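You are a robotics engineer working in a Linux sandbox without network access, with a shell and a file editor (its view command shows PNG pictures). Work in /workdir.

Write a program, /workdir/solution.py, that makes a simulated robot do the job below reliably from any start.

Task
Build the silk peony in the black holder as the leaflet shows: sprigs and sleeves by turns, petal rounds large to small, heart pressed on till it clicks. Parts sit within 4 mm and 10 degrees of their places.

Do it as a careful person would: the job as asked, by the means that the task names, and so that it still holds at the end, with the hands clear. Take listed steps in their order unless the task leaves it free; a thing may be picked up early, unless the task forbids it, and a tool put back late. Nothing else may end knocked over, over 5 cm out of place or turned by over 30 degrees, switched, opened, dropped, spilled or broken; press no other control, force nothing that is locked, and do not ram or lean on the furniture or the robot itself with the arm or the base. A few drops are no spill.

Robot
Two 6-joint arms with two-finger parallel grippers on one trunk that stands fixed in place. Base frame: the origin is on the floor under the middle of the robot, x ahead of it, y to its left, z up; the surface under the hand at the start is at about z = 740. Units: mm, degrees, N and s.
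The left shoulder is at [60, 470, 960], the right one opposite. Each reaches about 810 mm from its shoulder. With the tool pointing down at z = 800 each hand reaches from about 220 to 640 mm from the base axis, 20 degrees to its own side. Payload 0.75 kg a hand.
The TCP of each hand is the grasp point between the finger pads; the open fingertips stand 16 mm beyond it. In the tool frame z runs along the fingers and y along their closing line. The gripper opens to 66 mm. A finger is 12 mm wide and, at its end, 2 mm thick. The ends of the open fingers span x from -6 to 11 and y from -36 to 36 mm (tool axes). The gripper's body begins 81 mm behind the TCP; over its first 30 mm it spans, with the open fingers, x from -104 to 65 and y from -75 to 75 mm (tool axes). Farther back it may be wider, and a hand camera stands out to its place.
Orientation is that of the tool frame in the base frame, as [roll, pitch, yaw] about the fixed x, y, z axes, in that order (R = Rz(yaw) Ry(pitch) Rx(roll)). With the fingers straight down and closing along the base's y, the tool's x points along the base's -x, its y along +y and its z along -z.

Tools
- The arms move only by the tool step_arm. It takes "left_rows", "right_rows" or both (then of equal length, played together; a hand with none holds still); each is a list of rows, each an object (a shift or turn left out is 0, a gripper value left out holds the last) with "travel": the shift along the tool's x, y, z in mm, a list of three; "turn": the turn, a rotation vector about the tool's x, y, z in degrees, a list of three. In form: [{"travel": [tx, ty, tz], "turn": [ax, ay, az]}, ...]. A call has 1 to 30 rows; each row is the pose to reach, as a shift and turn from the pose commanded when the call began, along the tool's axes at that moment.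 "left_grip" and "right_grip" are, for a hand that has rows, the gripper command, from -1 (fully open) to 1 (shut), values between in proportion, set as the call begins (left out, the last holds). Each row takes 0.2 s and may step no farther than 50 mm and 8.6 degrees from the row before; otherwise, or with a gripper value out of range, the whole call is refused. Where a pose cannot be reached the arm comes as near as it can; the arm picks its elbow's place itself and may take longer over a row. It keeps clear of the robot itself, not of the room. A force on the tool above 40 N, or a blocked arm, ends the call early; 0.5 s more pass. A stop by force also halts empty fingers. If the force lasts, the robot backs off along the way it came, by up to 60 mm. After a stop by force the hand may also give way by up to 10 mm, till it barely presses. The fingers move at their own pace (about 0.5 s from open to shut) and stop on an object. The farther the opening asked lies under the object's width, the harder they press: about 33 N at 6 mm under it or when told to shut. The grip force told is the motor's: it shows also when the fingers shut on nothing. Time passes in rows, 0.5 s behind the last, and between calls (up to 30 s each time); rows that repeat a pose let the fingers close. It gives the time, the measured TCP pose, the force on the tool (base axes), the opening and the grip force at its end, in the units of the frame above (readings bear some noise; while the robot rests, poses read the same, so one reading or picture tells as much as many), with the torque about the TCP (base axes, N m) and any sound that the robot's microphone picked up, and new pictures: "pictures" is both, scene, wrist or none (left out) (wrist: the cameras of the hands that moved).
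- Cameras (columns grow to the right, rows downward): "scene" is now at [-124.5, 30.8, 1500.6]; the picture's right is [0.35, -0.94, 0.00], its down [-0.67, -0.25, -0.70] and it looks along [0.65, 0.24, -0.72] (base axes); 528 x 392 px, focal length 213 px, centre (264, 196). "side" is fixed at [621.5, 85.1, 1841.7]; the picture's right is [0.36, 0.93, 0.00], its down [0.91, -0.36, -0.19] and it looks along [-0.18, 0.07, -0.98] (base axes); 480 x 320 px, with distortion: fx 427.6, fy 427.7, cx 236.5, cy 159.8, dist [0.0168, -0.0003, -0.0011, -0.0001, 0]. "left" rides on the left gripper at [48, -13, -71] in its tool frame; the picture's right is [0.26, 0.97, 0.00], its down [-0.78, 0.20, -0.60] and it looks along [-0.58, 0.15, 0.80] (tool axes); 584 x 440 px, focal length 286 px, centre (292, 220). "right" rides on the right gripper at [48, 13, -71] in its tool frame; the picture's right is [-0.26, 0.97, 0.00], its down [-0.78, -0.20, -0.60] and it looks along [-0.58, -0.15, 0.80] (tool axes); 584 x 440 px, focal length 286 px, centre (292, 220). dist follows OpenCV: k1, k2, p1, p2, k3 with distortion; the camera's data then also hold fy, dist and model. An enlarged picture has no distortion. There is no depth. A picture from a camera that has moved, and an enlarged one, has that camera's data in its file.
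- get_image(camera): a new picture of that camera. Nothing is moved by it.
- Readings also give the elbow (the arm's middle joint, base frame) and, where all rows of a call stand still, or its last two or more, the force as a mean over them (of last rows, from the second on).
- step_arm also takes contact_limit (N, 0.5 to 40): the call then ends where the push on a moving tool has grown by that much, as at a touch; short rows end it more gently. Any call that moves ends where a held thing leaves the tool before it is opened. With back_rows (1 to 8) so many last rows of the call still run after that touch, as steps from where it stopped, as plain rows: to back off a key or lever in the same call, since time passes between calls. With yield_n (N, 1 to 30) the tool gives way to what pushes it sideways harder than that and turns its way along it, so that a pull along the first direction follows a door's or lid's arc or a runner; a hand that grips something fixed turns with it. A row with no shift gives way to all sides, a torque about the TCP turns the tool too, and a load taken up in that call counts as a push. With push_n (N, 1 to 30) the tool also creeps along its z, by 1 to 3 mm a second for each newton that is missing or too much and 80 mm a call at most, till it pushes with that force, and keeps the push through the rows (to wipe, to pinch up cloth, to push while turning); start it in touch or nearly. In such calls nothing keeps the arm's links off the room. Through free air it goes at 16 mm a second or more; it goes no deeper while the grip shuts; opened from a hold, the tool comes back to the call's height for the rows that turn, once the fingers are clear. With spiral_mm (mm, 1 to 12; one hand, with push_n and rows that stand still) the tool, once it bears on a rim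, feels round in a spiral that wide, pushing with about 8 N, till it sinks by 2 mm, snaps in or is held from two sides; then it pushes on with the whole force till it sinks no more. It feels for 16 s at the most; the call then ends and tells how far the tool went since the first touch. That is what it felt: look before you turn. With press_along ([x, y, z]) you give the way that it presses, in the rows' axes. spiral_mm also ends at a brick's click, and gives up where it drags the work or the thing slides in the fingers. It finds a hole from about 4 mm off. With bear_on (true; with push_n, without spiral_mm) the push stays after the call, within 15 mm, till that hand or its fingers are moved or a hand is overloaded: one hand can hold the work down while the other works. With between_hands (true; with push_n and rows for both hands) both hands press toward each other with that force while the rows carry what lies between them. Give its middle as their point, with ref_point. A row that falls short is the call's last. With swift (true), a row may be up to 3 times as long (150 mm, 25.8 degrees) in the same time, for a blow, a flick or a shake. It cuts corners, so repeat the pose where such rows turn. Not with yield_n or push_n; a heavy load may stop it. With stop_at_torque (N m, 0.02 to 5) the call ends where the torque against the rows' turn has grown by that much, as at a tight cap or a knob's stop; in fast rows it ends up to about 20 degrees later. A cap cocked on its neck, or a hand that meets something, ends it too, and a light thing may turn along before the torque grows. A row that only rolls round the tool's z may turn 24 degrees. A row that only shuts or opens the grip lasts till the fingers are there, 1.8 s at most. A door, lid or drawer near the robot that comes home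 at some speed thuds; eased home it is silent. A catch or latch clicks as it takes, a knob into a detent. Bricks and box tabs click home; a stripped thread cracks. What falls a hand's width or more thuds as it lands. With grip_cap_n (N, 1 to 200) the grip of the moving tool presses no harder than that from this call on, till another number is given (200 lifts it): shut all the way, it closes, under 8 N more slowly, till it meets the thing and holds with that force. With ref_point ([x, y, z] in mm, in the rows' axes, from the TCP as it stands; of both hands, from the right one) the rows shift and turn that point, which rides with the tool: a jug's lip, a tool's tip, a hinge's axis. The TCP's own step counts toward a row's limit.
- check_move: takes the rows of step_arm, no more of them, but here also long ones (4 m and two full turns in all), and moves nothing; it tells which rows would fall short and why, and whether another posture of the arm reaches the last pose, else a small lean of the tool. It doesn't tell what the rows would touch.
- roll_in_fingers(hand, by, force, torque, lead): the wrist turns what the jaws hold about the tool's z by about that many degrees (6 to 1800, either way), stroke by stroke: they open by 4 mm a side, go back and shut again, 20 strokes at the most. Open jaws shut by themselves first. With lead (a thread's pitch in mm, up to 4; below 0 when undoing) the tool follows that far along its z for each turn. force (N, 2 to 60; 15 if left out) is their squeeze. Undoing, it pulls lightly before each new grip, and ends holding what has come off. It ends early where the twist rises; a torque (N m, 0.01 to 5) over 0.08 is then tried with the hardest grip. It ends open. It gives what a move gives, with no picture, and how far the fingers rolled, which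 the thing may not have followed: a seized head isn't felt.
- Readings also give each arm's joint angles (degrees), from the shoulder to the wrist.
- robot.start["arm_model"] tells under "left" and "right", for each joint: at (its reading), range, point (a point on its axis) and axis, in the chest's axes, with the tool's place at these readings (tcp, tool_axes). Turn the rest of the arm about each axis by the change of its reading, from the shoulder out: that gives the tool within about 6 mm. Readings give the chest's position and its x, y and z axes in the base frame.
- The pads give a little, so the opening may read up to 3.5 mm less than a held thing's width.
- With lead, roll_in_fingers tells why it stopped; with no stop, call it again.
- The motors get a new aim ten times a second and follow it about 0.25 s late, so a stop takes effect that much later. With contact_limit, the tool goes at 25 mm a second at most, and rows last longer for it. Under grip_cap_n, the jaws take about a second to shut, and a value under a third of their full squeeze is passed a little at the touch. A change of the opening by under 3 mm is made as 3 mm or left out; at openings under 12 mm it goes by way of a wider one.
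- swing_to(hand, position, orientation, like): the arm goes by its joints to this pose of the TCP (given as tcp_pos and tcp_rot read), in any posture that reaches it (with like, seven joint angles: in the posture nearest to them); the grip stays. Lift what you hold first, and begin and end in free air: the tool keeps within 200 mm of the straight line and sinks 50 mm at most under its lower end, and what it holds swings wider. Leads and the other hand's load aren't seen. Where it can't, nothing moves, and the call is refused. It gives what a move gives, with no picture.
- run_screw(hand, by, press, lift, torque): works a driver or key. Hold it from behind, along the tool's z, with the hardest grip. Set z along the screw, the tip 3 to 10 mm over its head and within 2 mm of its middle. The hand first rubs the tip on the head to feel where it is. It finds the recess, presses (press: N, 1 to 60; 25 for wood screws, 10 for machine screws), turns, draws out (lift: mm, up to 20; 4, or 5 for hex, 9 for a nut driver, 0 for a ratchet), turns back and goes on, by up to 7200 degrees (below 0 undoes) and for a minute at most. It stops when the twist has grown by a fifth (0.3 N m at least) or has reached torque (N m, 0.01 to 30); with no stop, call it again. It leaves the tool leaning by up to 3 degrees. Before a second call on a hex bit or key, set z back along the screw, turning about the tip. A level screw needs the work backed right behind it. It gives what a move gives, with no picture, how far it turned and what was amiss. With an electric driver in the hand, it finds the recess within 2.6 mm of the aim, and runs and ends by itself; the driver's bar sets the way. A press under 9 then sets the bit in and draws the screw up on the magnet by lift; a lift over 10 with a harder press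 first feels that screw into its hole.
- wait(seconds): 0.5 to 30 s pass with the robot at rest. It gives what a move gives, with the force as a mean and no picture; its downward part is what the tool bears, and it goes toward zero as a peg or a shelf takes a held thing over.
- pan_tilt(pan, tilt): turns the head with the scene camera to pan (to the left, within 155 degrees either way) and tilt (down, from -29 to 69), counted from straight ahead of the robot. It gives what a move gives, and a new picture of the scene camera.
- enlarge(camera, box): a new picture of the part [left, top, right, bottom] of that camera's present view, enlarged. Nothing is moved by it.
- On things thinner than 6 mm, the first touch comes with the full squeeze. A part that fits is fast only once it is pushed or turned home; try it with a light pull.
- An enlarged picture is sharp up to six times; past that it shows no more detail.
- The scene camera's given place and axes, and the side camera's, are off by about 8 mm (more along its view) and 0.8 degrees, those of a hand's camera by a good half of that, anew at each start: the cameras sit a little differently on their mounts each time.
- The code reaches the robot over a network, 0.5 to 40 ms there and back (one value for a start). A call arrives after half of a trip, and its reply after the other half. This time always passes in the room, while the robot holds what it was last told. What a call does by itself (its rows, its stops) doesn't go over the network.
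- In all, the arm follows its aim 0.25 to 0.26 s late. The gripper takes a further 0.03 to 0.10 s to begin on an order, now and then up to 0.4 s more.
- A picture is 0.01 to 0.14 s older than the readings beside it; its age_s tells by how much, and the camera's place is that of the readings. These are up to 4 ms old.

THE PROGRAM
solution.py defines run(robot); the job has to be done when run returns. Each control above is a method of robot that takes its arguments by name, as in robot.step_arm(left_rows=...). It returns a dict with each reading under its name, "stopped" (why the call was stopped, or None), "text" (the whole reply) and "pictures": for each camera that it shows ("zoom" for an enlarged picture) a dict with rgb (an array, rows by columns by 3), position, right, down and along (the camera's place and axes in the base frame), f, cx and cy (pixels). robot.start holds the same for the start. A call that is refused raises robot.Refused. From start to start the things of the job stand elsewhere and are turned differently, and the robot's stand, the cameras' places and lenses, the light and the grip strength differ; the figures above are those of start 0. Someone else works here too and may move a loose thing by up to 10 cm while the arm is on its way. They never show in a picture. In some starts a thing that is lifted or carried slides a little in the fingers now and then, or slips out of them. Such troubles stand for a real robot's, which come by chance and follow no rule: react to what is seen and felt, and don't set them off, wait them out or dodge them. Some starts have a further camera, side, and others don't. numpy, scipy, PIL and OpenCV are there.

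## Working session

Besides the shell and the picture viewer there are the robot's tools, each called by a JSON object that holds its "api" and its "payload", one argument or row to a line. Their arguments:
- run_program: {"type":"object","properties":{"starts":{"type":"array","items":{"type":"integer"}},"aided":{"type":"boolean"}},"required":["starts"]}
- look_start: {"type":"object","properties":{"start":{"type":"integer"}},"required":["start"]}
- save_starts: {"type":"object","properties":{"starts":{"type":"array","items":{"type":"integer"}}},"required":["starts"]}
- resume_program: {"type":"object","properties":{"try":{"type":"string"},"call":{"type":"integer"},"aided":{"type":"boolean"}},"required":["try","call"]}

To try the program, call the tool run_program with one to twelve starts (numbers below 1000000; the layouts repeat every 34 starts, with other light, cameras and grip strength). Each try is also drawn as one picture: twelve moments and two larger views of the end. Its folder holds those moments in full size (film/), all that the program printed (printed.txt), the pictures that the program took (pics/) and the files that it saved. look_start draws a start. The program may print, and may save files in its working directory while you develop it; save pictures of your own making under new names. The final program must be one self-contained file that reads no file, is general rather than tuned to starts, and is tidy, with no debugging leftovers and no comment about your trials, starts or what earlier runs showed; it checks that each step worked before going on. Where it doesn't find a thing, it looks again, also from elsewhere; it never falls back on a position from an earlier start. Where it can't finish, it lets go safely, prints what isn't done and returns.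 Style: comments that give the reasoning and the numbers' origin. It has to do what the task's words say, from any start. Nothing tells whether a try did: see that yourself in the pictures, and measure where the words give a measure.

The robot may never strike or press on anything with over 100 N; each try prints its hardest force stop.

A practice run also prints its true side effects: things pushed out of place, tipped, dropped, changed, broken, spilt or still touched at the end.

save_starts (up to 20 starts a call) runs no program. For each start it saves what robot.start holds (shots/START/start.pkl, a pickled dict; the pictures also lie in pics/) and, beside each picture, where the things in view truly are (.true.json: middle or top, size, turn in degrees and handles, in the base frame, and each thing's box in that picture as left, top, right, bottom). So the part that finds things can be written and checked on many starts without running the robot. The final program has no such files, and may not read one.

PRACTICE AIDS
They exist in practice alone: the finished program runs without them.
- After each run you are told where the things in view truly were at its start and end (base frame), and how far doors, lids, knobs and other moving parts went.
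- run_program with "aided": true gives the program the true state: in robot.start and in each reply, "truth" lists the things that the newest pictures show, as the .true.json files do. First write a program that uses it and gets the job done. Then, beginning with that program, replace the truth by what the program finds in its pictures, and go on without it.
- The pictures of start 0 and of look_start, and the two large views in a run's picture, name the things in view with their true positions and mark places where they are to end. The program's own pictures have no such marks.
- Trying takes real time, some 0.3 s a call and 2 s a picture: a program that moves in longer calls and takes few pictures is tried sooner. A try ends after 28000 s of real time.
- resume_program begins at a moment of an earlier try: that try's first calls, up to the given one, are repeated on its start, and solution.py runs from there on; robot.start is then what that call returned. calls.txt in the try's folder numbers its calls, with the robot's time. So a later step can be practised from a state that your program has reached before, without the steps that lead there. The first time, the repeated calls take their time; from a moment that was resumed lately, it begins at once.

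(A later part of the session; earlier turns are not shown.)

```bash
cd /workdir; cat src/80_flower.py
```

```text
# ---------------------------------------------------------------- the flower

HOVER = 50      # this far above the tip, a camera level with the tip sees into a hub from 14 degrees below


class Florist(Bench):
    """The left hand threads, since the holder stands on its side; the right hand's camera guides it."""

    def __init__(self, robot):
        super().__init__(robot)
        self.ring = None                # top of the holder's bore
        self.leaves = None              # direction of the last sprig's leaves

    def mouth(self):
        """Where the next part has to go in."""
        return self.tip if self.done else self.ring

    def rims(self):
        """Height of the highest thing on the wire."""
        return max([top for _, _, top in self.flower()[1:]], default=SEATS[0])

    def depth(self, part, grasp):
        """How far the part is led in; it slides the rest."""
        if part.kind == "stem":         # the fingers stay 28 mm over the holder
            return 24
        if grasp.width > 15:            # fingers outside the part would wedge in the cup below as they open: 12 mm over its rim
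            return TIP - self.rims() + (PAD - grasp.foot) @ grasp.up - 12
        return min(TIP - SEATS[self.done - 1] - 4, 85)      # the wire stays 10 mm off the gripper's body

    def over(self, height):
        """From the mouth to the part, at this height of its way down. Over a far holder that way slants, to save reach."""
        slant = np.clip((reach("left", self.tip) - 625) / HOVER, 0, 0.33) if self.done else 0      # more would turn the elbow back
        return height * UP - slant * max(height - 10, 0) * self.left.outward(self.tip)

    def threading_pose(self, part, grasp, bend, staggered):
        """Yaw and axes with which the left hand can lead the part in, its elbow and wrist bent by that much at least."""
        out = azimuth_of(self.left.outward(self.tip))
        yaws = out + np.array(sorted(range(-180, 180, 15), key=abs))
        if part.kind == "sprig" and staggered and self.leaves is not None:      # the leaflet turns each sprig by 60 degrees
            yaws = grasp.yaw + self.leaves + 60 - part.yaw + np.array([0, 180])
        # A round's hub has 6 degrees of play on the wire. Some is spent on reach where the hand cannot lean more in the cup.
        cramped = bend < 35 and grasp.tilt == STEEPEST.get(part.width)
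        for askew, yaw in itertools.product((0, 4.5) if cramped else (0,), yaws):
            axes = grasp.upright(yaw, askew)
            ends = (self.left.solve(self.mouth() + self.over(height) - axes @ grasp.foot, axes) for height in (HOVER + 10, 10, -self.depth(part, grasp)))
            if all(joints is not None and min(joints[2] + 6, joints[4] + 10) > bend and abs(joints[[3, 5]]).max() < 190 - bend for joints in ends):
                return yaw, axes
        return None

    def threading_grasp(self, part, staggered=False):
        """The best way for the left hand to take the part where it stands and thread it; None if there is none."""
        if part.kind == "calyx" and part.lying():
            return None
        grasps = list(itertools.islice(self.grasps(self.left, part, self.heights(part)), 150))
        for bend, grasp in itertools.product((42, 31), grasps):
            if grasp.up[0] < 0.5 and self.threading_pose(part, grasp, bend, staggered):        # else the hand would be upside down
                return grasp
        return None

    def at_turn(self, part):
        """The scene as it will be when the last part of this kind is wanted."""
        turns, later = {step: done for done, step in enumerate(STEPS)}, copy.copy(self)
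        later.done, later.margin = turns[part.kind, part.width], 4      # parts are put down up to 4 mm off the aim
        later.parts = [other for other in self.parts if turns.get((other.kind, other.width), later.done) >= later.done]
        return later

    def set_aside(self, part, arms, apart=lambda moved: True):
        """Move a part out of the shared patch: to the right, or to where the left hand will get it at its turn."""
        later = self.at_turn(part)
        return self.relocate(part, lambda moved: apart(moved) and (reach("left", moved.top) > SPAN > reach("right", moved.top) + 100
                                                                   or later.threading_grasp(moved)), arms, False)

    def clear_round(self, part, within):
        """Set aside the nearest small part that is within so many mm of this one, if that can help to take this one."""
        near = sorted((other for other in self.parts if other is not part and part.distance(other) < within
                       and other.kind in ("sleeve", "calyx", "stamen", "heart")), key=part.distance)
        return (near and any(next(self.grasps(arm, part, self.heights(part, *near)), None) for arm in self.arms)
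                and any(self.set_aside(other, self.arms, lambda moved: part.distance(moved) > 70) for other in near))

    def unblock(self, part):
        """One move that helps a part which cannot be fetched at its turn. False if there is none.

        Parts only ever go from the right to the shared patch and on to the left, so this comes to an end."""
        if not any(next(self.grasps(arm, part, self.heights(part)), None) for arm in self.arms):
            return 0 < part.width < 122 and self.draw_near(part) or self.clear_round(part, 70)
        if self.set_aside(part, [self.left]):
            return True
        later = self.at_turn(part)
        crowd = sorted((other for other in later.parts if shared(other.top) and other.kind != "holder"), key=lambda other: other.top[0] + other.top[1] / 2)
        if next(later.grasps(self.right, part, later.heights(part)), None) and any(self.set_aside(other, [self.left]) for other in crowd):
            return True
        return not self.threading_grasp(part) and self.relocate(part, self.threading_grasp)

    def prepare(self):
        """Move what the growing flower would put out of reach, while the table's middle is still open."""
        def blocked(part):
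            later = self.at_turn(part)
            return not (later.threading_grasp(part) or later.relocation(part, later.threading_grasp))

        for _ in range(20):
            parts = sorted((part for part in self.parts if part.kind not in ("holder", "stem")), key=lambda part: reach("left", part.top))
            if not any(blocked(part) and not log("blocked", part) and self.unblock(part) for part in parts):
                break

    def lift_off(self, width):
        """Put such a round back on the table if it has slipped into the flower's cup. False if it cannot be had there."""
        if not width or width in OUTSIDE:
            return False
        part = Part("round", at_height(self.tip, self.rims()), width=width)
        view = self.scene_view(part.top, 180)
        if (pixel := match_hole(view, self.white, part, 55, part.top)) is None:
            return False
        part.top = view.on_level(pixel, part.top[2])
        log("fallen", part.top, part.top - self.tip)
        for arm in self.arms:           # the fingers go into the cup, so only the wire is in their way
            if grasp := next(self.grasps(arm, part, self.room.heights(self.flower()[:1])), None):
                self.parts.append(part)
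                self.take(arm, part, grasp)
                self.set_down()
                return True
        return False

    def fetch(self, kind, width):
        """Get such a part into the left hand, clearing it and bringing it within reach as needed."""
        if not self.find(kind, width) and not self.lift_off(width):
            self.search(kind, width)
        for _ in range(8):
            parts = sorted(self.find(kind, width), key=lambda part: reach("left", part.top))
            if not any(map(self.advance, parts)) and not any(map(self.unblock, parts)):
                break
            if self.held:
                return
        raise Trouble(f"the {Part(kind, UP, width=width)} " + ("cannot be reached" if parts else "is not in sight"))

    def advance(self, part):
        """One move toward having the part in the left hand. False if there is none."""
        if part.kind == "sprig" and self.clear_round(part, 9):
            return True                 # it may have stood on a leaf
        for staggered in (True, False) if part.kind == "sprig" else (False,):
            if grasp := self.threading_grasp(part, staggered):
                self.take(self.left, part, grasp)
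                return True
            if self.relocate(part, lambda moved: self.threading_grasp(moved, staggered)):
                return True
        return False

    def lane(self):
        """Points round the way from the waiting part to the mouth."""
        return np.concatenate([circle(self.mouth() + self.over(height), 14, 8) for height in np.linspace(-10, HOVER + 8, 7)])

    def watch_poses(self):
        """Two postures of the right arm, up to 80 degrees apart, whose camera has the mouth and the part in clear view."""
        arm, room_at, mouth, found = self.right, self.room_for(self.right), self.mouth(), {}
        # It looks down into the bore, and among the anthers; else up into the hub, as far as the rims leave the tip in sight.
        rise = {"stem": 180, "stamen": 100, "heart": 100}.get(self.held[1].kind, -20 if self.rims() < TIP - 20 else 0)
        for azimuth in range(10, 130, 5):
            for distance, tilt, swing in itertools.product((205, 230, 260, 300), (78, 66), (0, -12, 12, -22, 22)):
                axes = lean(azimuth + swing, tilt - np.degrees(np.arctan2(max(rise, 0), distance)))
                eye = mouth + rise * UP - distance * heading(azimuth)
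                joints = arm.solve(eye - axes @ arm.camera_on_hand(arm.errors)[0], axes)
                if (joints is not None and joints[1] < 62 and joints[2] > 32 and joints[4] > 20     # a stretched arm sticks
                        and arm.sees(joints, self.lane(), 8) and room_at(joints)[0] > 30):
                    found[azimuth] = joints, distance
                    break
        pairs = [(a, b) for a, b in itertools.combinations(found, 2) if b - a >= 35]
        if not pairs:
            raise Trouble("the right hand finds no place to watch from")
        random = np.random.default_rng(self.setbacks)
        pair = min(pairs, key=lambda pair: abs(pair[1] - pair[0] - 80) + sum(found[a][1] for a in pair) / 4 + 30 * self.setbacks * random.uniform())
        log("watch", [(a, found[a][1]) for a in pair])
        return sorted((found[a][0] for a in pair), key=lambda joints: norm(joints - arm.joints()))

    def sight(self):
        """Where the left hand has to bring its grasp's foot, for the part to meet the mouth.

        Both are in the same pictures, so the watching camera's own errors cancel."""
        _, part, grasp = self.held
        arm, mouth, views, feet, mouths, ends = self.right, self.mouth(), [], [], [], []
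        arm.set_opening(66)
        for joints in self.watch_poses():
            self.travel(arm, joints)
            for _ in range(4):          # a rising arm ends up to 35 mm low
                miss = arm.approach(np.zeros(3), *true_chain(arm.side, joints, arm.errors)[:2])
                log("watching", miss, arm.sees(arm.joints(), self.lane()))
                if norm(miss) < 12 and arm.sees(arm.joints(), self.lane()):
                    break
            feet.append(foot := self.left.point(grasp.foot))        # the waiting arm creeps by a millimetre or two
            views.append(view := arm.look((mouth + foot) / 2, 130 if self.setbacks else 110))
            mouths.append(find_end(view, arm.white, "wire", mouth, 12) if self.done else
                          match_hole(view, arm.white, Part("holder", mouth), 15, mouth))
            ends.append(find_end(view, arm.white, part.kind, foot, 15) if part.kind in ENDS else
                        match_hole(view, arm.white, part, 26, foot))
            dump("foot", foot, mouth, str(part))
        if any(pixel is None for pixel in mouths):
            raise Trouble(f"the place for the {part} is not in sight")
        if any(pixel is None for pixel in ends):
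            raise Trouble(f"the underside of the {part} is not in sight")
        seen, seen_miss = triangulate(views, mouths)
        for view, pixel, foot in zip(views, mouths, feet):
            view.place = seen - view.ray(pixel) * norm(seen - view.place) - foot
        offset, miss = triangulate(views, ends)
        log("sight", part, "mouth", seen - mouth, round(seen_miss, 2), "end", offset, round(miss, 2))
        if miss > 1 or seen_miss > 6:
            raise Trouble(f"the two views of the {part} disagree")
        self.tip = at_height(seen, TIP)
        if part.kind == "stem":
            self.ring = at_height(seen, mouth[2])
        return seen - offset

    def sink(self, offset, aim, by, axes=None):
        """Lower the left hand's command by so much and steer its point offset over aim. Gives what that then lacks to aim."""
        self.left.approach(offset, at_height(aim, self.left.point(offset)[2] - max(by, 0)), axes, pace=4)
        return aim - self.left.point(offset)

    def line_up(self, offset, aim, axes, tolerance):
        """Come down to just above aim, and straight over it."""
        for height in (34, 22, 14, 9, 6, 4):
            self.sink(offset, aim + self.over(height), self.left.point(offset)[2] - aim[2] - height, axes if height > 10 else None)
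        lack = aim - self.left.point(offset)
        for count in range(14):
            if norm(lack[:2]) < tolerance and lack[2] > -3:
                break
            lack = self.sink(offset, aim, min(-lack[2] - 1.5, 0.8))
        log("above", count, lack)
        return lack

    def enter(self, foot, aim, axes):
        """Bring the foot 4 mm past aim. False if it came to rest there instead."""
        # The 2.2 mm tip finds the 5 mm hole from 1.4 mm off, as the stem finds the bore; most of that is kept for errors of sight.
        lack = self.line_up(foot, aim, axes, 0.45)
        for _ in range(int((12 - lack[2]) / 2.5) + 1):      # the joints' friction alone may hold the hand back by 7 mm
            lack = self.sink(foot, aim, 2.5)
            log("enter", lack, self.left.value("wrist_force"))
            if lack[2] > 4:
                return norm(lack[:2]) < 3       # else it has slid down beside the wire
        return False

    def thread(self):
        """Lead the held stem into the holder, or the held part onto the wire, and let go."""
        arm, part, grasp = self.held
        poses = (self.threading_pose(part, grasp, bend, staggered) for staggered in (True, False) for bend in (40, 29, 22))
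        yaw, axes = next(filter(None, poses), (None, None))
        if yaw is None:
            raise Trouble(f"the {part} cannot be held over its place")
        self.travel(arm, arm.solve(self.mouth() + self.over(HOVER + 10) - axes @ grasp.foot, axes))
        for height in (HOVER + 3, HOVER):
            arm.approach(grasp.foot, self.mouth() + self.over(height), axes)
        aim, self.link.clicked = self.sight(), False
        if part.kind != "heart":        # the left hand will come down to where the right one stands
            self.park(self.right)
        if not self.enter(grasp.foot, aim, axes) and not self.link.clicked:
            arm.leave(HOVER * UP)
            raise Trouble(f"the {part} did not go in")
        # The stem has play in the holder and stays as it is nudged; each part that is led down draws it upright again.
        aim, self.tip = aim + (self.ring - self.tip) * [1, 1, 0], at_height(self.ring, TIP)
        depth, lack = self.depth(part, grasp), aim - arm.point(grasp.foot)
        for _ in range(int(depth / 12) + 2):
            if lack[2] < depth - 3 or norm(lack[:2]) > 2:
                lack = self.sink(grasp.foot, aim, min(depth - lack[2] - 1, 12))
        log("led", depth, aim - arm.point(grasp.foot))
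        if part.kind == "sprig":
            self.leaves = part.yaw + yaw - grasp.yaw
        if part.kind == "heart":
            self.press(grasp, aim, axes)
        self.done += 1
        if part.kind == "stem":
            self.let_go(grasp.opening, 30 * UP - 70 * heading(yaw))
        else:
            self.let_go(grasp.width + (6 if grasp.width > 15 else 8), (TIP + 40 - arm.point(PAD)[2]) * UP)

    def seated(self, count):
        """Whether the scene camera shows a hub, not the bare wire, where the last of so many parts belongs."""
        top = self.ring + (self.tip - self.ring) * (SEATS[count - 1] - self.ring[2]) / (TIP - self.ring[2])
        view = self.scene_view(top, 140)
        line = top + np.arange(-12, 12, 0.5)[:, None] * unit(np.cross(top - view.place, UP))
        # Hubs are green or gold and 11 mm wide or more, the wire is 4; all round them has more blue.
        width = 0.5 * (ndimage.map_coordinates(Colours(view.rgb, self.white).blue, view.pixel(line).T[::-1], order=1) < -0.12).sum()
        log("confirm", STEPS[count - 1], width)
        return width > 8

    def confirm(self):
        """The last part must be seen in its place; else that step counts as undone."""
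        self.park_both()
        if not self.seated(self.done):
            self.done -= 1
            raise Trouble(f"the {STEPS[self.done][0]} is not in its place")

    def petals_shown(self):
        """The share of the watching camera's picture of the tip that the petals fill."""
        return Colours(self.right.look(self.tip, 105).rgb, self.right.white)["pink"].mean()

    def press(self, grasp, aim, axes):
        """Push the heart home, harder and harder, till it clicks.

        It catches only if it is straight, so the fingers keep hold, and the soft wrist is turned against the load."""
        arm, foot, (tcp, turned) = self.left, grasp.foot, self.left.command
        for _ in range(30):             # a newton a step
            if self.link.clicked or arm.value("wrist_force")[2] > 19:
                break
            lack = self.sink(foot, aim, 2.5, axes)
            log("press", lack, arm.value("wrist_force"), round(arm.command[0][2] - arm.read()[0][2]), turn_of(arm.pose()[1] @ axes.T))
        # Push fits take up to 25 N, but from 22 N on the heart creeps through the fingers. A quick shove to about 33 N is
        # over before it has slid out. Should the robot stop it at 40 N, the fingers still hold.
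        if not self.link.clicked:
            with contextlib.suppress(Trouble):
                arm.shift(0.8 * (arm.command[0] - tcp) - 3 * UP, 0.8 * turn_of(arm.command[1] @ turned.T), pace=50)
            log("shove", aim - arm.point(foot), arm.value("wrist_force"), round(arm.command[0][2] - arm.read()[0][2]), turn_of(arm.pose()[1] @ axes.T))
            grasp.foot = foot + grasp.up * max(aim[2] - arm.point(foot)[2] - 7, 0)        # it stands on the wire 7 mm down
        # Steering could now pry it off. On the straight way back to the unloaded command, friction keeps the hand still.
        arm.shift(tcp + 4 * UP - arm.command[0], turn_of(turned @ arm.command[1].T), pace=4)
        log("eased", aim - arm.point(foot), arm.value("wrist_force"), turn_of(arm.pose()[1] @ axes.T))
        if not self.link.clicked:       # a light pull tells: a heart that is fast lifts the flower
            before, height = self.petals_shown(), arm.point(foot)[2] + 7
            for _ in range(15):
                if arm.point(foot)[2] < height:
                    arm.approach(foot, at_height(aim, arm.point(foot)[2] + 3), axes)
            log("pulled", at_height(aim, height) - arm.point(foot), self.petals_shown() - before)
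            if self.petals_shown() < before + 0.03:         # 7 mm make about 0.06
                raise Trouble("the heart did not click")

    def set_down(self):
        """Put what a hand holds, if anything, on the nearest free place."""
        if self.held:
            place = self.free_place(*self.held, lambda moved: True, True)
            if place is None:
                raise Trouble(f"there is no place to put the {self.held[1]} down")
            self.put(*place)

    def recover(self):
        """Get the hands clear and see anew how things stand."""
        if not self.holds():
            self.held = None
        for arm in self.arms:
            if not (self.held and arm is self.held[0]):
                arm.load = arm.load[:0]
                arm.set_opening(np.clip(arm.opening() + 10, 22, 66))        # it may have shut on something
            if arm.point(PAD)[2] < TABLE + 60:
                arm.leave(75 * UP)
            elif self.done and norm((arm.point(PAD) - self.tip)[:2]) < 40 and arm.point(PAD)[2] < TIP + 40:
                arm.leave((TIP + 55 - arm.point(PAD)[2]) * UP)      # up along the wire
        self.park_both()
        for arm in self.arms:
            arm.settle()
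        if self.done == 1 or self.done and self.seated(self.done - 1):      # else a fallen part hides the hubs
            self.confirm()
        if self.room:
            self.survey(self.scene_views())
        if self.held:       # a new grip may do better, above all on the five-sided heart, which can sit askew in the fingers
            arm, part, _ = self.held
            if arm is self.right or (part.kind, part.width) != STEPS[self.done] or part.kind == "heart" or self.setbacks % 2 == 0:
                self.set_down()

    def step(self):
        if not self.done:
            if not self.find("holder"):
                raise Trouble("the holder is not in sight")
            self.ring = self.find("holder")[0].top
            self.tip = at_height(self.ring, TIP)
        if not self.held:
            if not self.done:
                self.prepare()
            self.fetch(*STEPS[self.done])
        self.thread()
        self.confirm()

    def attempt(self, action):
        """Up to twelve tries, each after a new look at things."""
        for self.setbacks in range(12):
            try:
                if self.setbacks:
                    self.recover()
                return action()
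            except (Trouble, self.robot.Refused) as trouble:
                log("TROUBLE", trouble)
                last = trouble
        raise Trouble(last)

    def give_up(self):
        """Put down what is held and take the hands away, as far as that still works."""
        for action in (self.recover, self.set_down, self.park_both):
            try:
                action()
            except (Trouble, self.robot.Refused) as trouble:
                print(f"While letting go: {trouble}.")


def run(robot):
    florist = Florist(robot)
    try:
        florist.attempt(florist.calibrate)
        for _ in range(2 * len(STEPS)):     # a step that is found undone is done again, but not for ever
            florist.attempt(florist.step)
            if florist.done == len(STEPS):
                print("The peony is built, and its heart has clicked home.")
                return
        raise Trouble("parts keep coming off")
    except Trouble as trouble:
        florist.give_up()
        print(f"Not finished: {trouble}. Still to go on:", ", ".join(str(Part(kind, UP, width=width)) for kind, width in STEPS[florist.done:]))
```

```bash
cd /workdir; cat src/70_job.py
```

```text
# ----------------------------------------------------------------- the table

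class Bench:
    """Seeing and moving things on the table."""

    def __init__(self, robot):
        self.link, self.robot = Link(robot), robot
        self.left, self.right = Arm(self.link, "left"), Arm(self.link, "right")
        self.arms = [self.left, self.right]
        self.scene = self.white = self.room = None
        self.parts = []                     # what stands on the table
        self.tip, self.done = None, 0       # the wire's tip, and how many of the steps are done
        self.held = None                    # arm, part and grasp
        self.setbacks = 0                   # within the present step
        self.margin = 0                     # round the flower

    def find(self, kind, width=0):
        return [part for part in self.parts if part.kind == kind and part.width == width]

    def flower(self):
        """What the stem and the parts on it take up, as in Part.discs. A sprig may point any way."""
        discs = [(self.tip, 8, TIP + 10)] if self.done else []
        for (kind, width), seat in list(zip(STEPS, SEATS))[1:self.done]:
            _, radius, top = Part(kind, seat * UP, width=width).discs()[-1]
            discs.append((self.tip, (FLOWER_RADIUS if kind == "sprig" else radius) + self.margin, top))
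        return discs

    def heights(self, *without):
        return self.room.heights([disc for part in self.parts if part not in without for disc in part.discs()] + self.flower())

    def other(self, arm):
        return self.right if arm is self.left else self.left

    def room_for(self, arm, heights=None):
        return clearance(arm, self.other(arm), heights or self.heights())

    def travel(self, arm, joints, heights=None):
        corners = None if joints is None else plan_path(arm.joints(), joints, self.room_for(arm, heights))
        log("travel", arm.side, joints, corners and len(corners))
        if corners is None:
            raise Trouble(f"the {arm.side} arm has no free way")
        arm.follow(corners)

    def park(self, arm):
        """Out of the scene camera's view of the table, and out of the other arm's way."""
        joints = arm.solve(np.array([290, -520 * MIRROR[arm.side], 1080.0]), lean(-10 * MIRROR[arm.side], 10))
        if self.room is None:               # the hands start far above the table
            arm.follow([joints])
        elif abs(arm.joints() - joints).max() > 8:
            self.travel(arm, joints)

    def park_both(self):
        for arm in self.arms:
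            self.park(arm)

    def scene_view(self, point, width):
        box = enlarge_box(View(self.robot.start["pictures"]["scene"], *self.scene), point, width)
        return View(self.robot.enlarge(camera="scene", box=box)["pictures"]["zoom"], *self.scene)

    def scene_views(self):
        self.park_both()
        return [self.scene_view(np.array([x, y, TABLE]), 400) for y in (-360, -80, 200, 480) for x in (370, 640)]

    def flower_outline(self):
        return cylinder(self.tip, max(radius for _, radius, _ in self.flower()) + 6, TABLE + 45, TIP + 10) if self.done else None

    def survey(self, views):
        survey = Survey(views, self.white, self.flower_outline())
        # What stood on the table where the flower now hides it is taken to be still there.
        hidden = [part for part in self.parts if self.done and part.top[2] < TABLE + 100 and survey.hides(part)]
        for new, old in itertools.product(survey.parts, self.parts if self.done else []):
            if new.width and old.width and norm(new.top - old.top) < 15:        # the flower may cut its outline and make it look smaller
                new.width = old.width
        self.parts, self.room = survey.parts + hidden, Room(survey)
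        # A calyx that is tipped or lies on a sprig shows only in part, and so passes for one sleeve too many.
        sleeves, sprigs = self.find("sleeve"), self.find("sprig")
        if len(sleeves) > STEPS[self.done:].count(("sleeve", 0)) and not self.find("calyx"):
            min(sleeves, key=lambda part: min((norm(part.top - sprig.top) for sprig in sprigs), default=0)).kind = "calyx"
        log("survey", [(str(p), p.top.round().tolist()) for p in self.parts], len(hidden))

    def search(self, kind, width):
        """Look for such a part with the hands' cameras, all round the holder: the flower hides some table from the head."""
        marks = circle(at_height(self.tip, TABLE), 170, 8)
        for arm in self.arms:
            arm.set_opening(66)
            for joints in study_poses(arm, marks, 10):
                if not self.find(kind, width) and self.room_for(arm)(joints)[0] > 35:
                    self.travel(arm, joints)
                    view = arm.look()
                    view.covered = arm.covered
                    seen = Survey([view], arm.white, self.flower_outline()).parts
                    log("search", [(str(p), p.top.round().tolist()) for p in seen])
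                    for part in seen:
                        if (part.kind, part.width) == (kind, width):        # it may have been taken for another
                            self.parts = [other for other in self.parts if norm(other.top - part.top) > 12] + [part]
            self.park(arm)

    def calibrate(self):
        """The readings are degrees off. The hubs, seen from many postures and by the scene camera, tell by how much."""
        told = self.scene = told_pose(self.link.move("pan_tilt", pan=8, tilt=47)["pictures"]["scene"])
        tiles = self.scene_views()
        self.white = table_colour(tiles)
        self.survey(tiles)
        studies = []
        for arm in self.arms:
            views = []
            for joints in study_poses(arm, [part.top for part in self.parts if part.kind in ("round", "holder", "sprig")], 14):
                self.travel(arm, joints)
                views.append(arm.look())
            self.park(arm)
            arm.covered, arm.corners = find_fingers(arm, views)
            for view in views:
                view.covered = arm.covered
            arm.white = table_colour(views)
            studies.append((views, arm.white))
        # First only the rounds and the holder, which cannot be mistaken for each other; then every hole, close to its place.
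        for window, kinds in ((60, ("round", "holder")), (9, ("round", "holder", "sprig", "calyx", "sleeve"))):
            parts = [part for part in self.parts if part.kind in kinds]
            sightings = [[(number, pixel - view.centre, view.focal, view.joints) for view in views for number, part in enumerate(parts)
                          if views is tiles or norm(view.place - part.top) < 450
                          if (pixel := find_hole(view, white, part, 9 if views is tiles else window)) is not None]
                         for views, white in studies + [(tiles, self.white)]]
            if min(map(len, sightings)) < 8:
                raise Trouble("too few hubs were seen to calibrate the arms")
            values, miss = adjust(self.arms, told, parts, sightings)
            self.scene = told[0] + values[36:39], turn(values[39:42]) @ told[1]
            for arm, errors, (views, _) in zip(self.arms, values[:36].reshape(2, 18), studies):
                arm.errors = errors
                for view in views:
                    view.place, view.axes = arm.camera(view.joints)
            for view in tiles:
                view.place, view.axes = self.scene
            self.survey(tiles)
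        log("calibrated", miss, list(map(len, sightings)), values[:42])
        for part, top in zip(parts, values[42:].reshape(-1, 3)):
            twin = min(self.find(part.kind, part.width), key=lambda other: norm(other.top - top))
            if norm(twin.top - top) < 14 and top[2] > twin.top[2] - 2.5:        # else it was another part's hole
                twin.top = top

    def fits(self, arm, grasp, heights, elbow):
        """Whether the arm gets to the grasp and out again, its elbow bent by that much at least, touching nothing."""
        joints = arm.solve(grasp.tcp, grasp.axes)
        return (joints is not None and joints[2] > elbow and joints[1] < JOINT_HIGH[1] - (elbow - JOINT_LOW[2]) / 4
                and (grasp.tcp - HAND * grasp.axes[:, 2])[0] > 258      # check_move refuses low wrists nearer than 250
                and heights.gap(grasp.tcp + finger_points(grasp.opening + 1) @ grasp.axes.T, exact=True) > grasp.room
                and heights.gap(arm_points(arm, joints, BODY))[0] > 8
                and arm.solve(grasp.tcp + 45 * UP - 8 * arm.outward(grasp.tcp), grasp.axes) is not None)

    def grasps(self, arm, part, heights, elbows=(36, 22)):
        """The ways in which the arm can take the part, best first."""
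        out = azimuth_of(arm.outward(part.top))
        if part.lying():                  # leaning back, so that a quarter turn forward sets it upright
            halves = (0,) if part.kind in ("stem", "calyx") else (0, 180)
            options = [(abs(tilt + 30) / 10, azimuth_of(part.axis) + half, tilt) for half in halves for tilt in (-30, -15, 0, 15, 30, 42)]
        else:
            yaws = [(0, out + swing) for swing in range(-180, 180, 15)]
            if part.kind == "sprig":        # the fingers must come down between the leaves
                yaws = [(abs(skew) / 12, part.yaw + half + skew) for half in (0, 180) for skew in range(-40, 41, 10)]
            options = [(cost + abs(tilt - 18) / 8, yaw, tilt) for cost, yaw in yaws for tilt in (-25, -12, 0, 10, 18, 24, 30, *range(34, 56, 3))
                       if tilt <= STEEPEST.get(part.width, 43)]
        random = np.random.default_rng(self.setbacks)       # what has failed is not tried in just the same way again
        options.sort(key=lambda option: option[0] + abs(wrap(option[1] - out)) / 45 + min(self.setbacks, 1) * random.uniform())
        if reach(arm.side, part.top) < SPAN + 30:
            for elbow, (_, yaw, tilt) in itertools.product(elbows, options):
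                if self.fits(arm, grasp := Grasp(part, yaw, tilt), heights, elbow):
                    yield grasp

    def come_down(self, arm, offset, point, axes, tolerance):
        """Ever shorter steps, all downward and outward: joints that never reverse keep their lag, so the last is exact."""
        out, pushes = arm.outward(point), []
        for height in (28, 18, 11, 6, 3, 1, 0, 0, 0, 0):
            goal = point + height * (UP - 0.2 * out)
            goal[2] = min(goal[2], arm.point(offset)[2])
            arm.approach(offset, goal, axes if height > 10 else None, pace=4)
            miss = point - arm.point(offset)
            pushes.append(arm.value("wrist_force")[2])
            if height < 4 and miss[2] > -0.8 and norm(miss[:2]) < tolerance + max(miss[2], 0) / 3:      # each correction lets it sag
                break
            if height < 15 and pushes[-1] > max(np.median(pushes[:3]), 3) + 6:       # sinking joints read 3 N or more; this is a touch
                break
        log("down", miss, turn_of(arm.pose()[1] @ axes.T), np.array(pushes))
        return miss

    def inspect(self, arm, part, views):
        """Set the part's place, and how a small one lies, by close pictures from two sides."""
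        top, axis, miss = None, UP, np.inf
        if part.kind in PROFILE:
            top, axis, miss = fit_outline(views, arm.white, part)
            log("outline", part, top, axis, miss)
        tipped = part.kind == "calyx" and miss < 1.2 and 0.3 < axis[2] < 0.85       # shadows under its sepals would pass for its hole
        if miss > 0.45 and not (tipped or part.lying()):        # no round outline of its own, or one that merges with a neighbour's
            pixels = [match_hole(view, arm.white, part, 26 if part.width else 18, part.top) for view in views]
            if all(pixel is not None for pixel in pixels):
                (top, miss), axis = triangulate(views, pixels), UP
            elif part.width in OUTSIDE and (spots := [view.on_level(pixel, part.top[2]) for view, pixel in zip(views, pixels) if pixel is not None]):
                top, miss = spots[0], 0     # the wall hides it in one view; the wide grip makes do with the other
        if miss > 2.5 or top is None or axis[2] < -0.5:
            raise Trouble(f"the {part} is not where it was, or stands on its head")
        log("inspect", part, top, top - part.top, miss)
        # The depth is the least sure, but the table, the 8 mm pin board and the stem's rest are level and of known height.
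        height = top[2] - (6 if part.width else 2) * miss
        if axis[2] > 0.99:
            axis, level = UP, TABLE + HUB_HEIGHT[part.kind] + 8 * (height > TABLE + HUB_HEIGHT[part.kind] + 4)
        elif abs(axis[2]) < 0.25 and part.kind == "stem":
            axis, level = heading(azimuth_of(axis)), STEM_REST if top[2] > STEM_REST - 6 else TABLE + 5.5
        elif abs(axis[2]) < 0.14 and part.kind == "sleeve":
            axis, level = heading(azimuth_of(axis)), TABLE + 5.5 + 8 * (top[2] > TABLE + 9.5)
        else:                           # it rests on the lowest point of its outline
            if tipped:
                axis = turn(TIPPED * heading(azimuth_of(axis) + 90)) @ UP
            level = TABLE + max((HUB_HEIGHT[part.kind] - z) * axis[2] + radius * norm(axis[:2]) for radius, z in PROFILE[part.kind])
        if tipped or height < level + (10 if part.kind == "stem" else 3.5):
            top = views[-1].on_level(views[-1].pixel(top), level)
        part.top, part.axis = top, axis

    def first_look(self, arm, part, grasp, heights):
        """A posture above the grasp and to its side, so that this view and the one from just above it give the depth."""
        hand = np.r_[BODY, finger_points(grasp.opening)]
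        needed = np.concatenate([circle(part.top - part.axis * HUB_HEIGHT[part.kind] * share, 14, 8) for share in (0, 0.5, 1)])
        options = []
        for aside, up, back in itertools.product((50, -50, 30, -30, 0), (100, 70, 125), (25, 0, 50, -25, 75)):
            joints = arm.solve(grasp.tcp + up * UP - back * heading(grasp.yaw) + aside * grasp.axes[:, 1], grasp.axes)
            if joints is not None and arm.sees(joints, needed) and heights.gap(arm_points(arm, joints, hand))[0] > 20:
                # The small cups' walls hide their hubs from less than 36 degrees above, and the arm sags: 44 are wanted.
                flat = max(unit(part.top - arm.camera(joints)[0])[2] + 0.7, 0) if part.width in OUTSIDE else 0
                options.append((flat + 0.1 * (aside == 0), len(options), joints))
        return min(options)[2] if options else arm.solve(grasp.tcp + 45 * UP - 8 * arm.outward(part.top), grasp.axes)

    def take(self, arm, part, grasp):
        """Look at the part closely, grip it and lift it. False if it lies otherwise or elsewhere than the grasp was meant for."""
        self.park(self.other(arm))
        heights, out = self.heights(), arm.outward(part.top)
        arm.set_opening(grasp.opening)
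        self.travel(arm, joints := self.first_look(arm, part, grasp, heights), heights)
        if not arm.sees(arm.joints(), circle(part.top, 12, 8)):     # a rising arm ends up to 35 mm low
            log("sagged", arm.approach(np.zeros(3), *true_chain(arm.side, joints, arm.errors)[:2]), arm.sees(arm.joints(), circle(part.top, 12, 8)))
        middle, width = part.top - part.axis * HUB_HEIGHT[part.kind] / 2, max(75, 50 + 1.4 * HUB_HEIGHT[part.kind])
        views = [arm.look(middle, width + 20)]
        arm.approach(grasp.offset, grasp.point + (55 if part.width in OUTSIDE else 42) * UP - 8 * out, grasp.axes)
        if not arm.sees(arm.joints(), circle(part.top, 6, 8)):      # the camera sits 13 mm aside: let it look between the fingers
            arm.approach(grasp.offset, grasp.point + 42 * UP + 0.45 * arm.mount[0][1] * grasp.axes[:, 1], grasp.axes)
        views.append(arm.look(middle, width))
        top, axis = part.top, part.axis
        self.inspect(arm, part, views)
        if abs(axis @ part.axis) < 0.7 or norm((top - part.top)[:2]) > 15:
            return False
        grasp = Grasp(part, azimuth_of(part.axis * np.sign(part.axis @ heading(grasp.yaw))) if part.lying() else grasp.yaw, grasp.tilt)
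        tolerance = min((grasp.opening - grasp.width) / 6, 1.8)
        slack = 5.5 if part.kind in ("sleeve", "stamen") and not part.lying() else 2.2      # these can as well be held lower
        if self.come_down(arm, grasp.offset, grasp.point, grasp.axes, tolerance)[2] > slack:        # a joint gave way: once more
            arm.leave(45 * UP - 10 * out)
            self.come_down(arm, grasp.offset, grasp.point, grasp.axes, 1.5 * tolerance)
        arm.set_opening(0, grip_cap_n=grasp.force)
        # The fingers have centred it; along their other axes it sits where it stood.
        tcp, axes = arm.pose()
        grasp.up = unit(axes.T @ grasp.axes @ grasp.up * [1, 0, 1])
        grasp.foot = axes.T @ (grasp.tcp + grasp.axes @ grasp.foot - tcp) * [1, 0, 1]
        log("gripped", part, arm.opening(), grasp.yaw, grasp.tilt, grasp.up, grasp.foot)
        if not -4 < arm.opening() - grasp.width < 2:
            raise Trouble(f"the {part} was not gripped")
        self.parts.remove(part)
        self.held = arm, part, grasp
        arm.load = (np.concatenate([circle(at_height(middle, z), radius, 12) for middle, radius, top in part.discs()[::2]
                                    for z in (top, grasp.point[2] - 4)]) - tcp) @ axes
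        arm.leave(75 * UP - 12 * out)
        if not self.holds():
            raise Trouble(f"the {part} did not stay in the fingers")
        return True

    def holds(self):
        return self.held is not None and self.held[0].opening() > 4

    def let_go(self, opening, away):
        arm = self.held[0]
        self.held, arm.load = None, arm.load[:0]
        arm.set_opening(opening)
        log("opened", opening, arm.opening())
        arm.leave(away)

    def free_place(self, arm, part, grasp, wanted, passing):
        """The part as it would stand on the handiest bare spot that is wanted, and the yaw of the hand that puts it there.

        The spot is in the left hand's reach if the part is passing, else outside the shared patch."""
        chart, heights = self.room.chart, self.heights()
        room = cv2.distanceTransform(np.uint8(self.room.spare & (heights.exact == TABLE)), cv2.DIST_L2, 5)
        spots = chart.points[::9, ::9].reshape(-1, 3) * [1, 1, 0] + TABLE * UP
        far = np.maximum(reach(arm.side, spots), reach("left", spots) * passing)
        usable = (far < SPAN - 10) & (passing | ~shared(spots)) & (room[chart.index(spots)] > 20)
        spots, far = spots[usable], far[usable]
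        cost = norm(spots - part.top) / 3 + 2 * np.maximum(0, far - 560) + 6 * np.maximum(0, 45 - room[chart.index(spots)])
        options, refused = [], []
        for swing in range(-180, 180, 15):
            askew = abs(wrap(grasp.yaw + swing - azimuth_of((spots - SHOULDER[arm.side]).T)))
            free = np.all([room[chart.index(spots + middle)] > radius + 6 for middle, radius, _ in part.moved(0 * UP, swing).discs()], 0)
            options += [(cost[k] + askew[k], k, swing) for k in np.flatnonzero(free & (askew < (181 if part.lying() else 80)))]
        for _, k, swing in sorted(options):
            moved, turned = part.moved(spots[k], swing), swing * (part.kind == "sprig" or part.lying())
            if any(turned == other and norm(spots[k] - spot) < 20 for spot, other in refused):
                continue
            if self.fits(arm, Grasp(moved, grasp.yaw + swing, grasp.tilt + TIPPED * (part.lying() and not moved.lying())), heights, 32):
                if wanted(moved):
                    return moved, grasp.yaw + swing
                refused.append((spots[k], turned))
        return None

    def put(self, moved, yaw):
        """Set the held part down in that place."""
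        arm, part, grasp = self.held
        goal, out = Grasp(moved, yaw, grasp.tilt), arm.outward(moved.top)
        axes = goal.axes if moved.lying() else grasp.upright(yaw)
        point = goal.tcp + goal.axes @ goal.foot
        self.travel(arm, arm.solve(point + 45 * UP - 8 * out - axes @ grasp.foot, axes))
        self.come_down(arm, grasp.foot, point, axes, 4)
        part.top, part.yaw, part.axis = moved.top, moved.yaw, moved.axis
        self.parts.append(part)
        self.let_go(grasp.opening, 75 * UP - 12 * out)

    def relocation(self, part, wanted, arms=None, passing=True):
        """Arm, grasp, place and yaw that bring the part to a free place that is wanted; None if none of the arms can."""
        for arm in arms or sorted(self.arms, key=lambda arm: reach(arm.side, part.top)):
            least = -90
            for grasp in itertools.islice(self.grasps(arm, part, self.heights(part)), 100):
                if grasp.tilt > least:          # only a hand that leans more gets farther
                    if place := self.free_place(arm, part, grasp, wanted, passing):
                        return arm, grasp, *place
                    least = grasp.tilt + 8
        return None

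    def relocate(self, part, *wishes):
        """False if there is no way. True if the part was moved, or was found to lie otherwise than was thought."""
        if plan := self.relocation(part, *wishes):
            arm, grasp, moved, yaw = plan
            log("relocate", part, arm.side, part.top, moved.top, yaw)
            if self.take(arm, part, grasp):
                self.put(moved, yaw)
        return plan is not None

    def draw_near(self, part):
        """Lift a cup whose hub is out of reach by its nearest petal, and set it down closer. False if neither hand can."""
        heights, radius = self.heights(part), part.width / 2
        for arm, far, aside, tilt in itertools.product(sorted(self.arms, key=lambda arm: reach(arm.side, part.top)),
                                                       (70, 50, 30), (0, 20, -20, 40, -40, 55, -55), (25, 35, 45)):
            # One finger goes inside the cup and one outside, 9 mm down its wall, which slopes like the hand.
            out = arm.outward(part.top)
            way, grasp = -heading(azimuth_of(out) + aside), Grasp(part, azimuth_of(out), tilt)
            grasp.axes, grasp.opening = grasp.axes @ turn([0, 0, 90 * MIRROR[arm.side]]), 24
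            point = at_height(part.top - out * (radius - 4), TABLE + CUP_HEIGHT[part.width] - 9)
            grasp.tcp, end = point - grasp.axes @ PAD, copy.copy(grasp)
            end.tcp = grasp.tcp + far * way
            lane = np.concatenate([circle(part.top + way * along, radius + 4) for along in range(20, far + 11, 10)])
            if (heights.exact[heights.chart.index(lane)] == TABLE).all() and all(self.fits(arm, pose, heights, 22) for pose in (grasp, end)):
                log("draw", part, arm.side, part.top, far, aside, tilt)
                self.park(self.other(arm))
                arm.set_opening(grasp.opening)
                self.travel(arm, arm.solve(grasp.tcp + 45 * UP - 8 * out, grasp.axes))
                self.come_down(arm, PAD, point, grasp.axes, 2)
                arm.set_opening(0, grip_cap_n=8)
                log("pinched", arm.opening(), arm.value("grip_force"), arm.value("wrist_force"))
                log("look", arm.look(part.top, 110) and "")
                arm.leave(30 * UP - 6 * out)
                arm.approach(PAD, point + far * way + 30 * UP - 8 * out, grasp.axes)
                log("look", arm.look(part.top + far * way + 20 * UP, 110) and "")
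                self.come_down(arm, PAD, point + far * way + UP, grasp.axes, 4)
                arm.set_opening(grasp.opening)
                part.top = part.top + far * way
                log("look", arm.look(part.top, 110) and "")
                arm.leave(60 * UP - 30 * out)
                return True
        return False
```

```bash
cd /workdir; cat src/20_arm.py; diff backup/src_064/80_flower.py src/80_flower.py
```

```text
# ------------------------------------------------------------------ pictures

class View:
    """A picture with the best known place of its camera."""

    def __init__(self, picture, place, axes):
        self.covered, self.joints = None, 0     # of a hand's camera: mask of the fingers, and the arm's joint angles
        self.rgb, self.focal = picture["rgb"], picture["f"]
        self.centre = np.array([picture["cx"], picture["cy"]]) - 0.5     # pixel middles count from 0
        self.place, self.axes = place, axes
        self.size = np.array(self.rgb.shape[1::-1])

    def depth(self, points):
        return (points - self.place) @ self.axes[:, 2]

    def pixel(self, points):
        local = (np.asarray(points, float) - self.place) @ self.axes
        return self.centre + self.focal * local[..., :2] / np.maximum(local[..., 2:], 1.0)

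    def ray(self, pixel):
        flat = (np.asarray(pixel, float) - self.centre) / self.focal
        return unit(np.concatenate([flat, np.ones_like(flat[..., :1])], -1) @ self.axes.T)

    def on_level(self, pixel, z):
        ray = self.ray(pixel)
        return self.place + ray * ((z - self.place[2]) / ray[..., 2:])

    def clear(self, pixel):
        return 1 if self.covered is None else 1 - cv2.remap(self.covered.astype(np.uint8), pixel, None, cv2.INTER_NEAREST)

    def shows(self, points, margin=0):
        pixel = self.pixel(points)
        return ((pixel >= margin) & (pixel <= self.size - 1 - margin)).all(-1)


def told_pose(picture):
    axes = np.array([picture["right"], picture["down"], picture["along"]], float).T
    return np.array(picture["position"], float), Rotation.from_matrix(axes).as_matrix()


def enlarge_box(view, point, width):
    """A box of the picture's own shape round point, about width mm wide there; six times is the sharp limit."""
    half = view.size / 2 * np.clip(width * view.focal / view.depth(point) / view.size[0], 1 / 6, 1)
    middle = np.clip(view.pixel(point), half, view.size - half)
    return [int(round(v)) for v in np.r_[middle - half, middle + half]]


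# ---------------------------------------------------------------------- arms

def true_chain(side, joints, errors):
    """forward() with the arm's errors: six joint offsets, then the shift and the turn of its foot."""
    tcp, axes, wrist, elbow = forward(side, joints + errors[:6])
    foot, shoulder = turn(errors[9:12]), SHOULDER[side]
    tcp, wrist, elbow = ((point - shoulder) @ foot.T + shoulder + errors[6:9] for point in (tcp, wrist, elbow))
    return tcp, foot @ axes, wrist, elbow


class Link:
    """The robot, its last reply that had readings, and whether a click has been heard with no pop after it."""

    def __init__(self, robot):
        self.robot, self.reply, self.clicked = robot, robot.start, False

    def move(self, control, **arguments):
        self.reply = getattr(self.robot, control)(**arguments)
        if sound := re.search("heard:.*(snap|click|pop)", self.reply["text"]):
            self.clicked = sound[1] != "pop"
        return self.reply


class Arm:
    """One arm. Poses in and out are true ones; errors (see calibrate) leads from the readings to them."""

    def __init__(self, link, side):
        self.link, self.robot, self.side = link, link.robot, side
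        self.errors = np.zeros(18)          # 12 for true_chain, then the shift and turn of the camera on the hand
        self.command = self.read()          # rows count from the commanded pose, so it is followed here
        self.load = np.zeros((0, 3))        # points on what the hand holds, in tool axes
        self.white = self.covered = self.corners = None     # see calibrate
        tcp, axes = self.command
        place, camera = told_pose(self.robot.start["pictures"][side])
        self.mount = axes.T @ (place - tcp), axes.T @ camera

    def value(self, name):
        return self.link.reply[f"{self.side}_{name}"]

    def read(self):
        angles = Rotation.from_euler("xyz", self.value("tcp_rot"), degrees=True)
        return np.array(self.value("tcp_pos"), float), angles.as_matrix()

    def joints(self, pose=None):
        """Joint angles of a read pose, which is told more finely than the angles are."""
        return inverse(self.side, *(pose or self.read()), np.delete(self.value("joint angles"), 2))

    def pose(self):
        return true_chain(self.side, self.joints(), self.errors)[:2]

    def point(self, offset):
        tcp, axes = self.pose()
        return tcp + axes @ offset

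    def outward(self, point):
        return heading(azimuth_of(point - SHOULDER[self.side]))

    def opening(self):
        return self.value("gripper_width")

    def solve(self, tcp, axes):
        """The joint readings for a true pose; None if it is out of reach or the wrist would be nearly straight."""
        foot, shoulder = turn(self.errors[9:12]), SHOULDER[self.side]
        tcp = foot.T @ (tcp - self.errors[6:9] - shoulder) + shoulder
        joints = inverse(self.side, tcp, foot.T @ axes) - self.errors[:6]
        return joints if (joints > JOINT_LOW).all() and (joints < JOINT_HIGH).all() and joints[4] > 12 else None

    def camera_on_hand(self, errors):
        return self.mount[0] + errors[12:15], turn(errors[15:18]) @ self.mount[1]

    def camera(self, joints, errors=None):
        errors = self.errors if errors is None else errors
        (tcp, axes), (place, turned) = true_chain(self.side, joints, errors)[:2], self.camera_on_hand(errors)
        return tcp + axes @ place, axes @ turned

    def sees(self, joints, points, margin=2):
        """Whether the camera would show all the points in that posture, so many pixels off its fingers and its edge."""
        picture, fingers = self.robot.start["pictures"][self.side], finger_points(self.opening())
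        view, hand = View(picture, *self.camera(joints)), View(picture, *self.camera_on_hand(self.errors))
        outlines = [cv2.convexHull(hand.pixel(fingers[way * fingers[:, 1] > 0]).astype(np.float32)) for way in (-1, 1)]
        return view.shows(points, margin).all() and all(cv2.pointPolygonTest(outline, pixel.tolist(), True) < -margin
                                                        for outline in outlines for pixel in view.pixel(points))

    def view(self, picture):
        place, camera = told_pose(picture)
        axes = camera @ self.mount[1].T
        joints = self.joints((place - axes @ self.mount[0], axes))
        view = View(picture, *self.camera(joints))
        view.joints = joints
        return view

    def look(self, point=None, width=None):
        """A new picture of the hand's camera; with point and width, enlarged to that many mm round the point."""
        if point is None:
            return self.view(self.robot.get_image(camera=self.side)["pictures"][self.side])
        whole = View(self.robot.start["pictures"][self.side], *self.camera(self.joints()))
        return self.view(self.robot.enlarge(camera=self.side, box=enlarge_box(whole, point, width))["pictures"]["zoom"])

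    def play(self, poses, grip=None, **options):
        """Command these read poses, one a row."""
        for first in range(0, len(poses), 30):
            (tcp, axes), rows = self.command, poses[first:first + 30]
            options[f"{self.side}_rows"] = [{"travel": (axes.T @ (p - tcp)).tolist(), "turn": turn_of(axes.T @ a).tolist()} for p, a in rows]
            if grip is not None:
                options[f"{self.side}_grip"] = grip
            reply = self.link.move("step_arm", **options)
            if reply["stopped"] or "out of reach" in reply["text"]:     # a row that falls short is the call's last
                log("SHORT", len(rows), re.findall(r"out of reach.*", reply["text"]))
                self.command = self.read()
                raise Trouble(f"the {self.side} arm stopped short: {reply['stopped'] or 'out of reach'}")
            self.command = rows[-1]

    def settle(self):
        """After a stop the commanded pose is known only roughly; a move to an absolute pose makes it exact again."""
        tcp, axes = self.command
        angles = Rotation.from_matrix(axes).as_euler("xyz", degrees=True)
        self.link.move("swing_to", hand=self.side, position=tcp.tolist(), orientation=angles.tolist(), like=self.value("joint angles"))

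    def follow(self, corners, pace=40):
        """Go straight in joint space through the corners, at most pace mm and 7 degrees a row, easing in and out."""
        corners = np.array([self.joints(self.command), *corners])
        fine = np.concatenate([np.linspace(a, b, 40) for a, b in zip(corners, corners[1:])])
        tcp, axes = forward(self.side, fine)[:2]
        steps = np.maximum(norm(np.diff(tcp, axis=0)) / pace, norm(turn_of(axes[:-1].transpose(0, 2, 1) @ axes[1:])) / 7)
        along = np.r_[0, np.cumsum(steps)]
        speeds = np.r_[0.3, 0.6, np.ones(int(max(0, np.ceil(along[-1] - 1.9)))), 0.6, 0.3, 0.1]
        marks = np.cumsum(speeds) / speeds.sum() * along[-1]
        rows = np.stack([np.interp(marks, along, column) for column in fine.T], -1)
        self.play(list(zip(*forward(self.side, rows)[:2])))

    def shift(self, travel, rotation=(0, 0, 0), pace=10, **options):
        """Move the command by a shift and a turn (base axes), short of a straight elbow and of the shoulder's stop at 70 degrees."""
        tcp, axes = self.command
        travel, rotation = np.asarray(travel, float), np.asarray(rotation, float)
        count = int(max(1, np.ceil(norm(travel) / pace), np.ceil(norm(rotation) / 5)))
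        poses = []
        for part in np.arange(1, count + 1) / count:
            place, turned = tcp + travel * part, turn(rotation * part) @ axes
            wrist = place - HAND * turned[:, 2] - SHOULDER[self.side]
            place = place - unit(wrist) * max(0, norm(wrist) - 605)
            joints = self.joints((place, turned))
            forearm = place - HAND * turned[:, 2] - forward(self.side, np.r_[joints[0], min(joints[1], 69.8), joints[2:]])[3]
            poses.append((place - forearm + FOREARM * unit(forearm), turned))
        self.play(poses, **options)

    def leave(self, travel):
        """Move by travel from where the tool is, whatever lead the command has built up."""
        self.shift(travel + (self.read()[0] - self.command[0]) * UP, pace=14)

    def set_opening(self, width, **options):
        self.play([self.command], grip=1 - width / 33, **options)

    def approach(self, offset, point, axes=None, **options):
        """Shift the command by what the tool point offset still lacks to point; the joints' lag carries over."""
        tcp, now = self.pose()
        axes = now if axes is None else axes
        self.shift(point - tcp - axes @ offset, turn_of(axes @ now.T), **options)
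        return point - self.point(offset)


56c56
<             if self.threading_pose(part, grasp, bend, staggered):
---
>             if grasp.up[0] < 0.5 and self.threading_pose(part, grasp, bend, staggered):        # else the hand would be upside down
264c264
<             self.press(grasp.foot, aim, axes)
---
>             self.press(grasp, aim, axes)
292c292
<     def press(self, foot, aim, axes):
---
>     def press(self, grasp, aim, axes):
296,298c296,298
<         arm, (tcp, turned) = self.left, self.left.command
<         for _ in range(36):             # a newton a step; push fits take up to 25 N, and the robot stops at 40
<             if self.link.clicked or norm(arm.value("wrist_force")) > 37:
---
>         arm, foot, (tcp, turned) = self.left, grasp.foot, self.left.command
>         for _ in range(30):             # a newton a step
>             if self.link.clicked or arm.value("wrist_force")[2] > 19:
301a302,308
>         # Push fits take up to 25 N, but from 22 N on the heart creeps through the fingers. A quick shove to about 33 N is
>         # over before it has slid out. Should the robot stop it at 40 N, the fingers still hold.
>         if not self.link.clicked:
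>             with contextlib.suppress(Trouble):
>                 arm.shift(0.8 * (arm.command[0] - tcp) - 3 * UP, 0.8 * turn_of(arm.command[1] @ turned.T), pace=50)
>             log("shove", aim - arm.point(foot), arm.value("wrist_force"), round(arm.command[0][2] - arm.read()[0][2]), turn_of(arm.pose()[1] @ axes.T))
>             grasp.foot = foot + grasp.up * max(aim[2] - arm.point(foot)[2] - 7, 0)        # it stands on the wire 7 mm down
```

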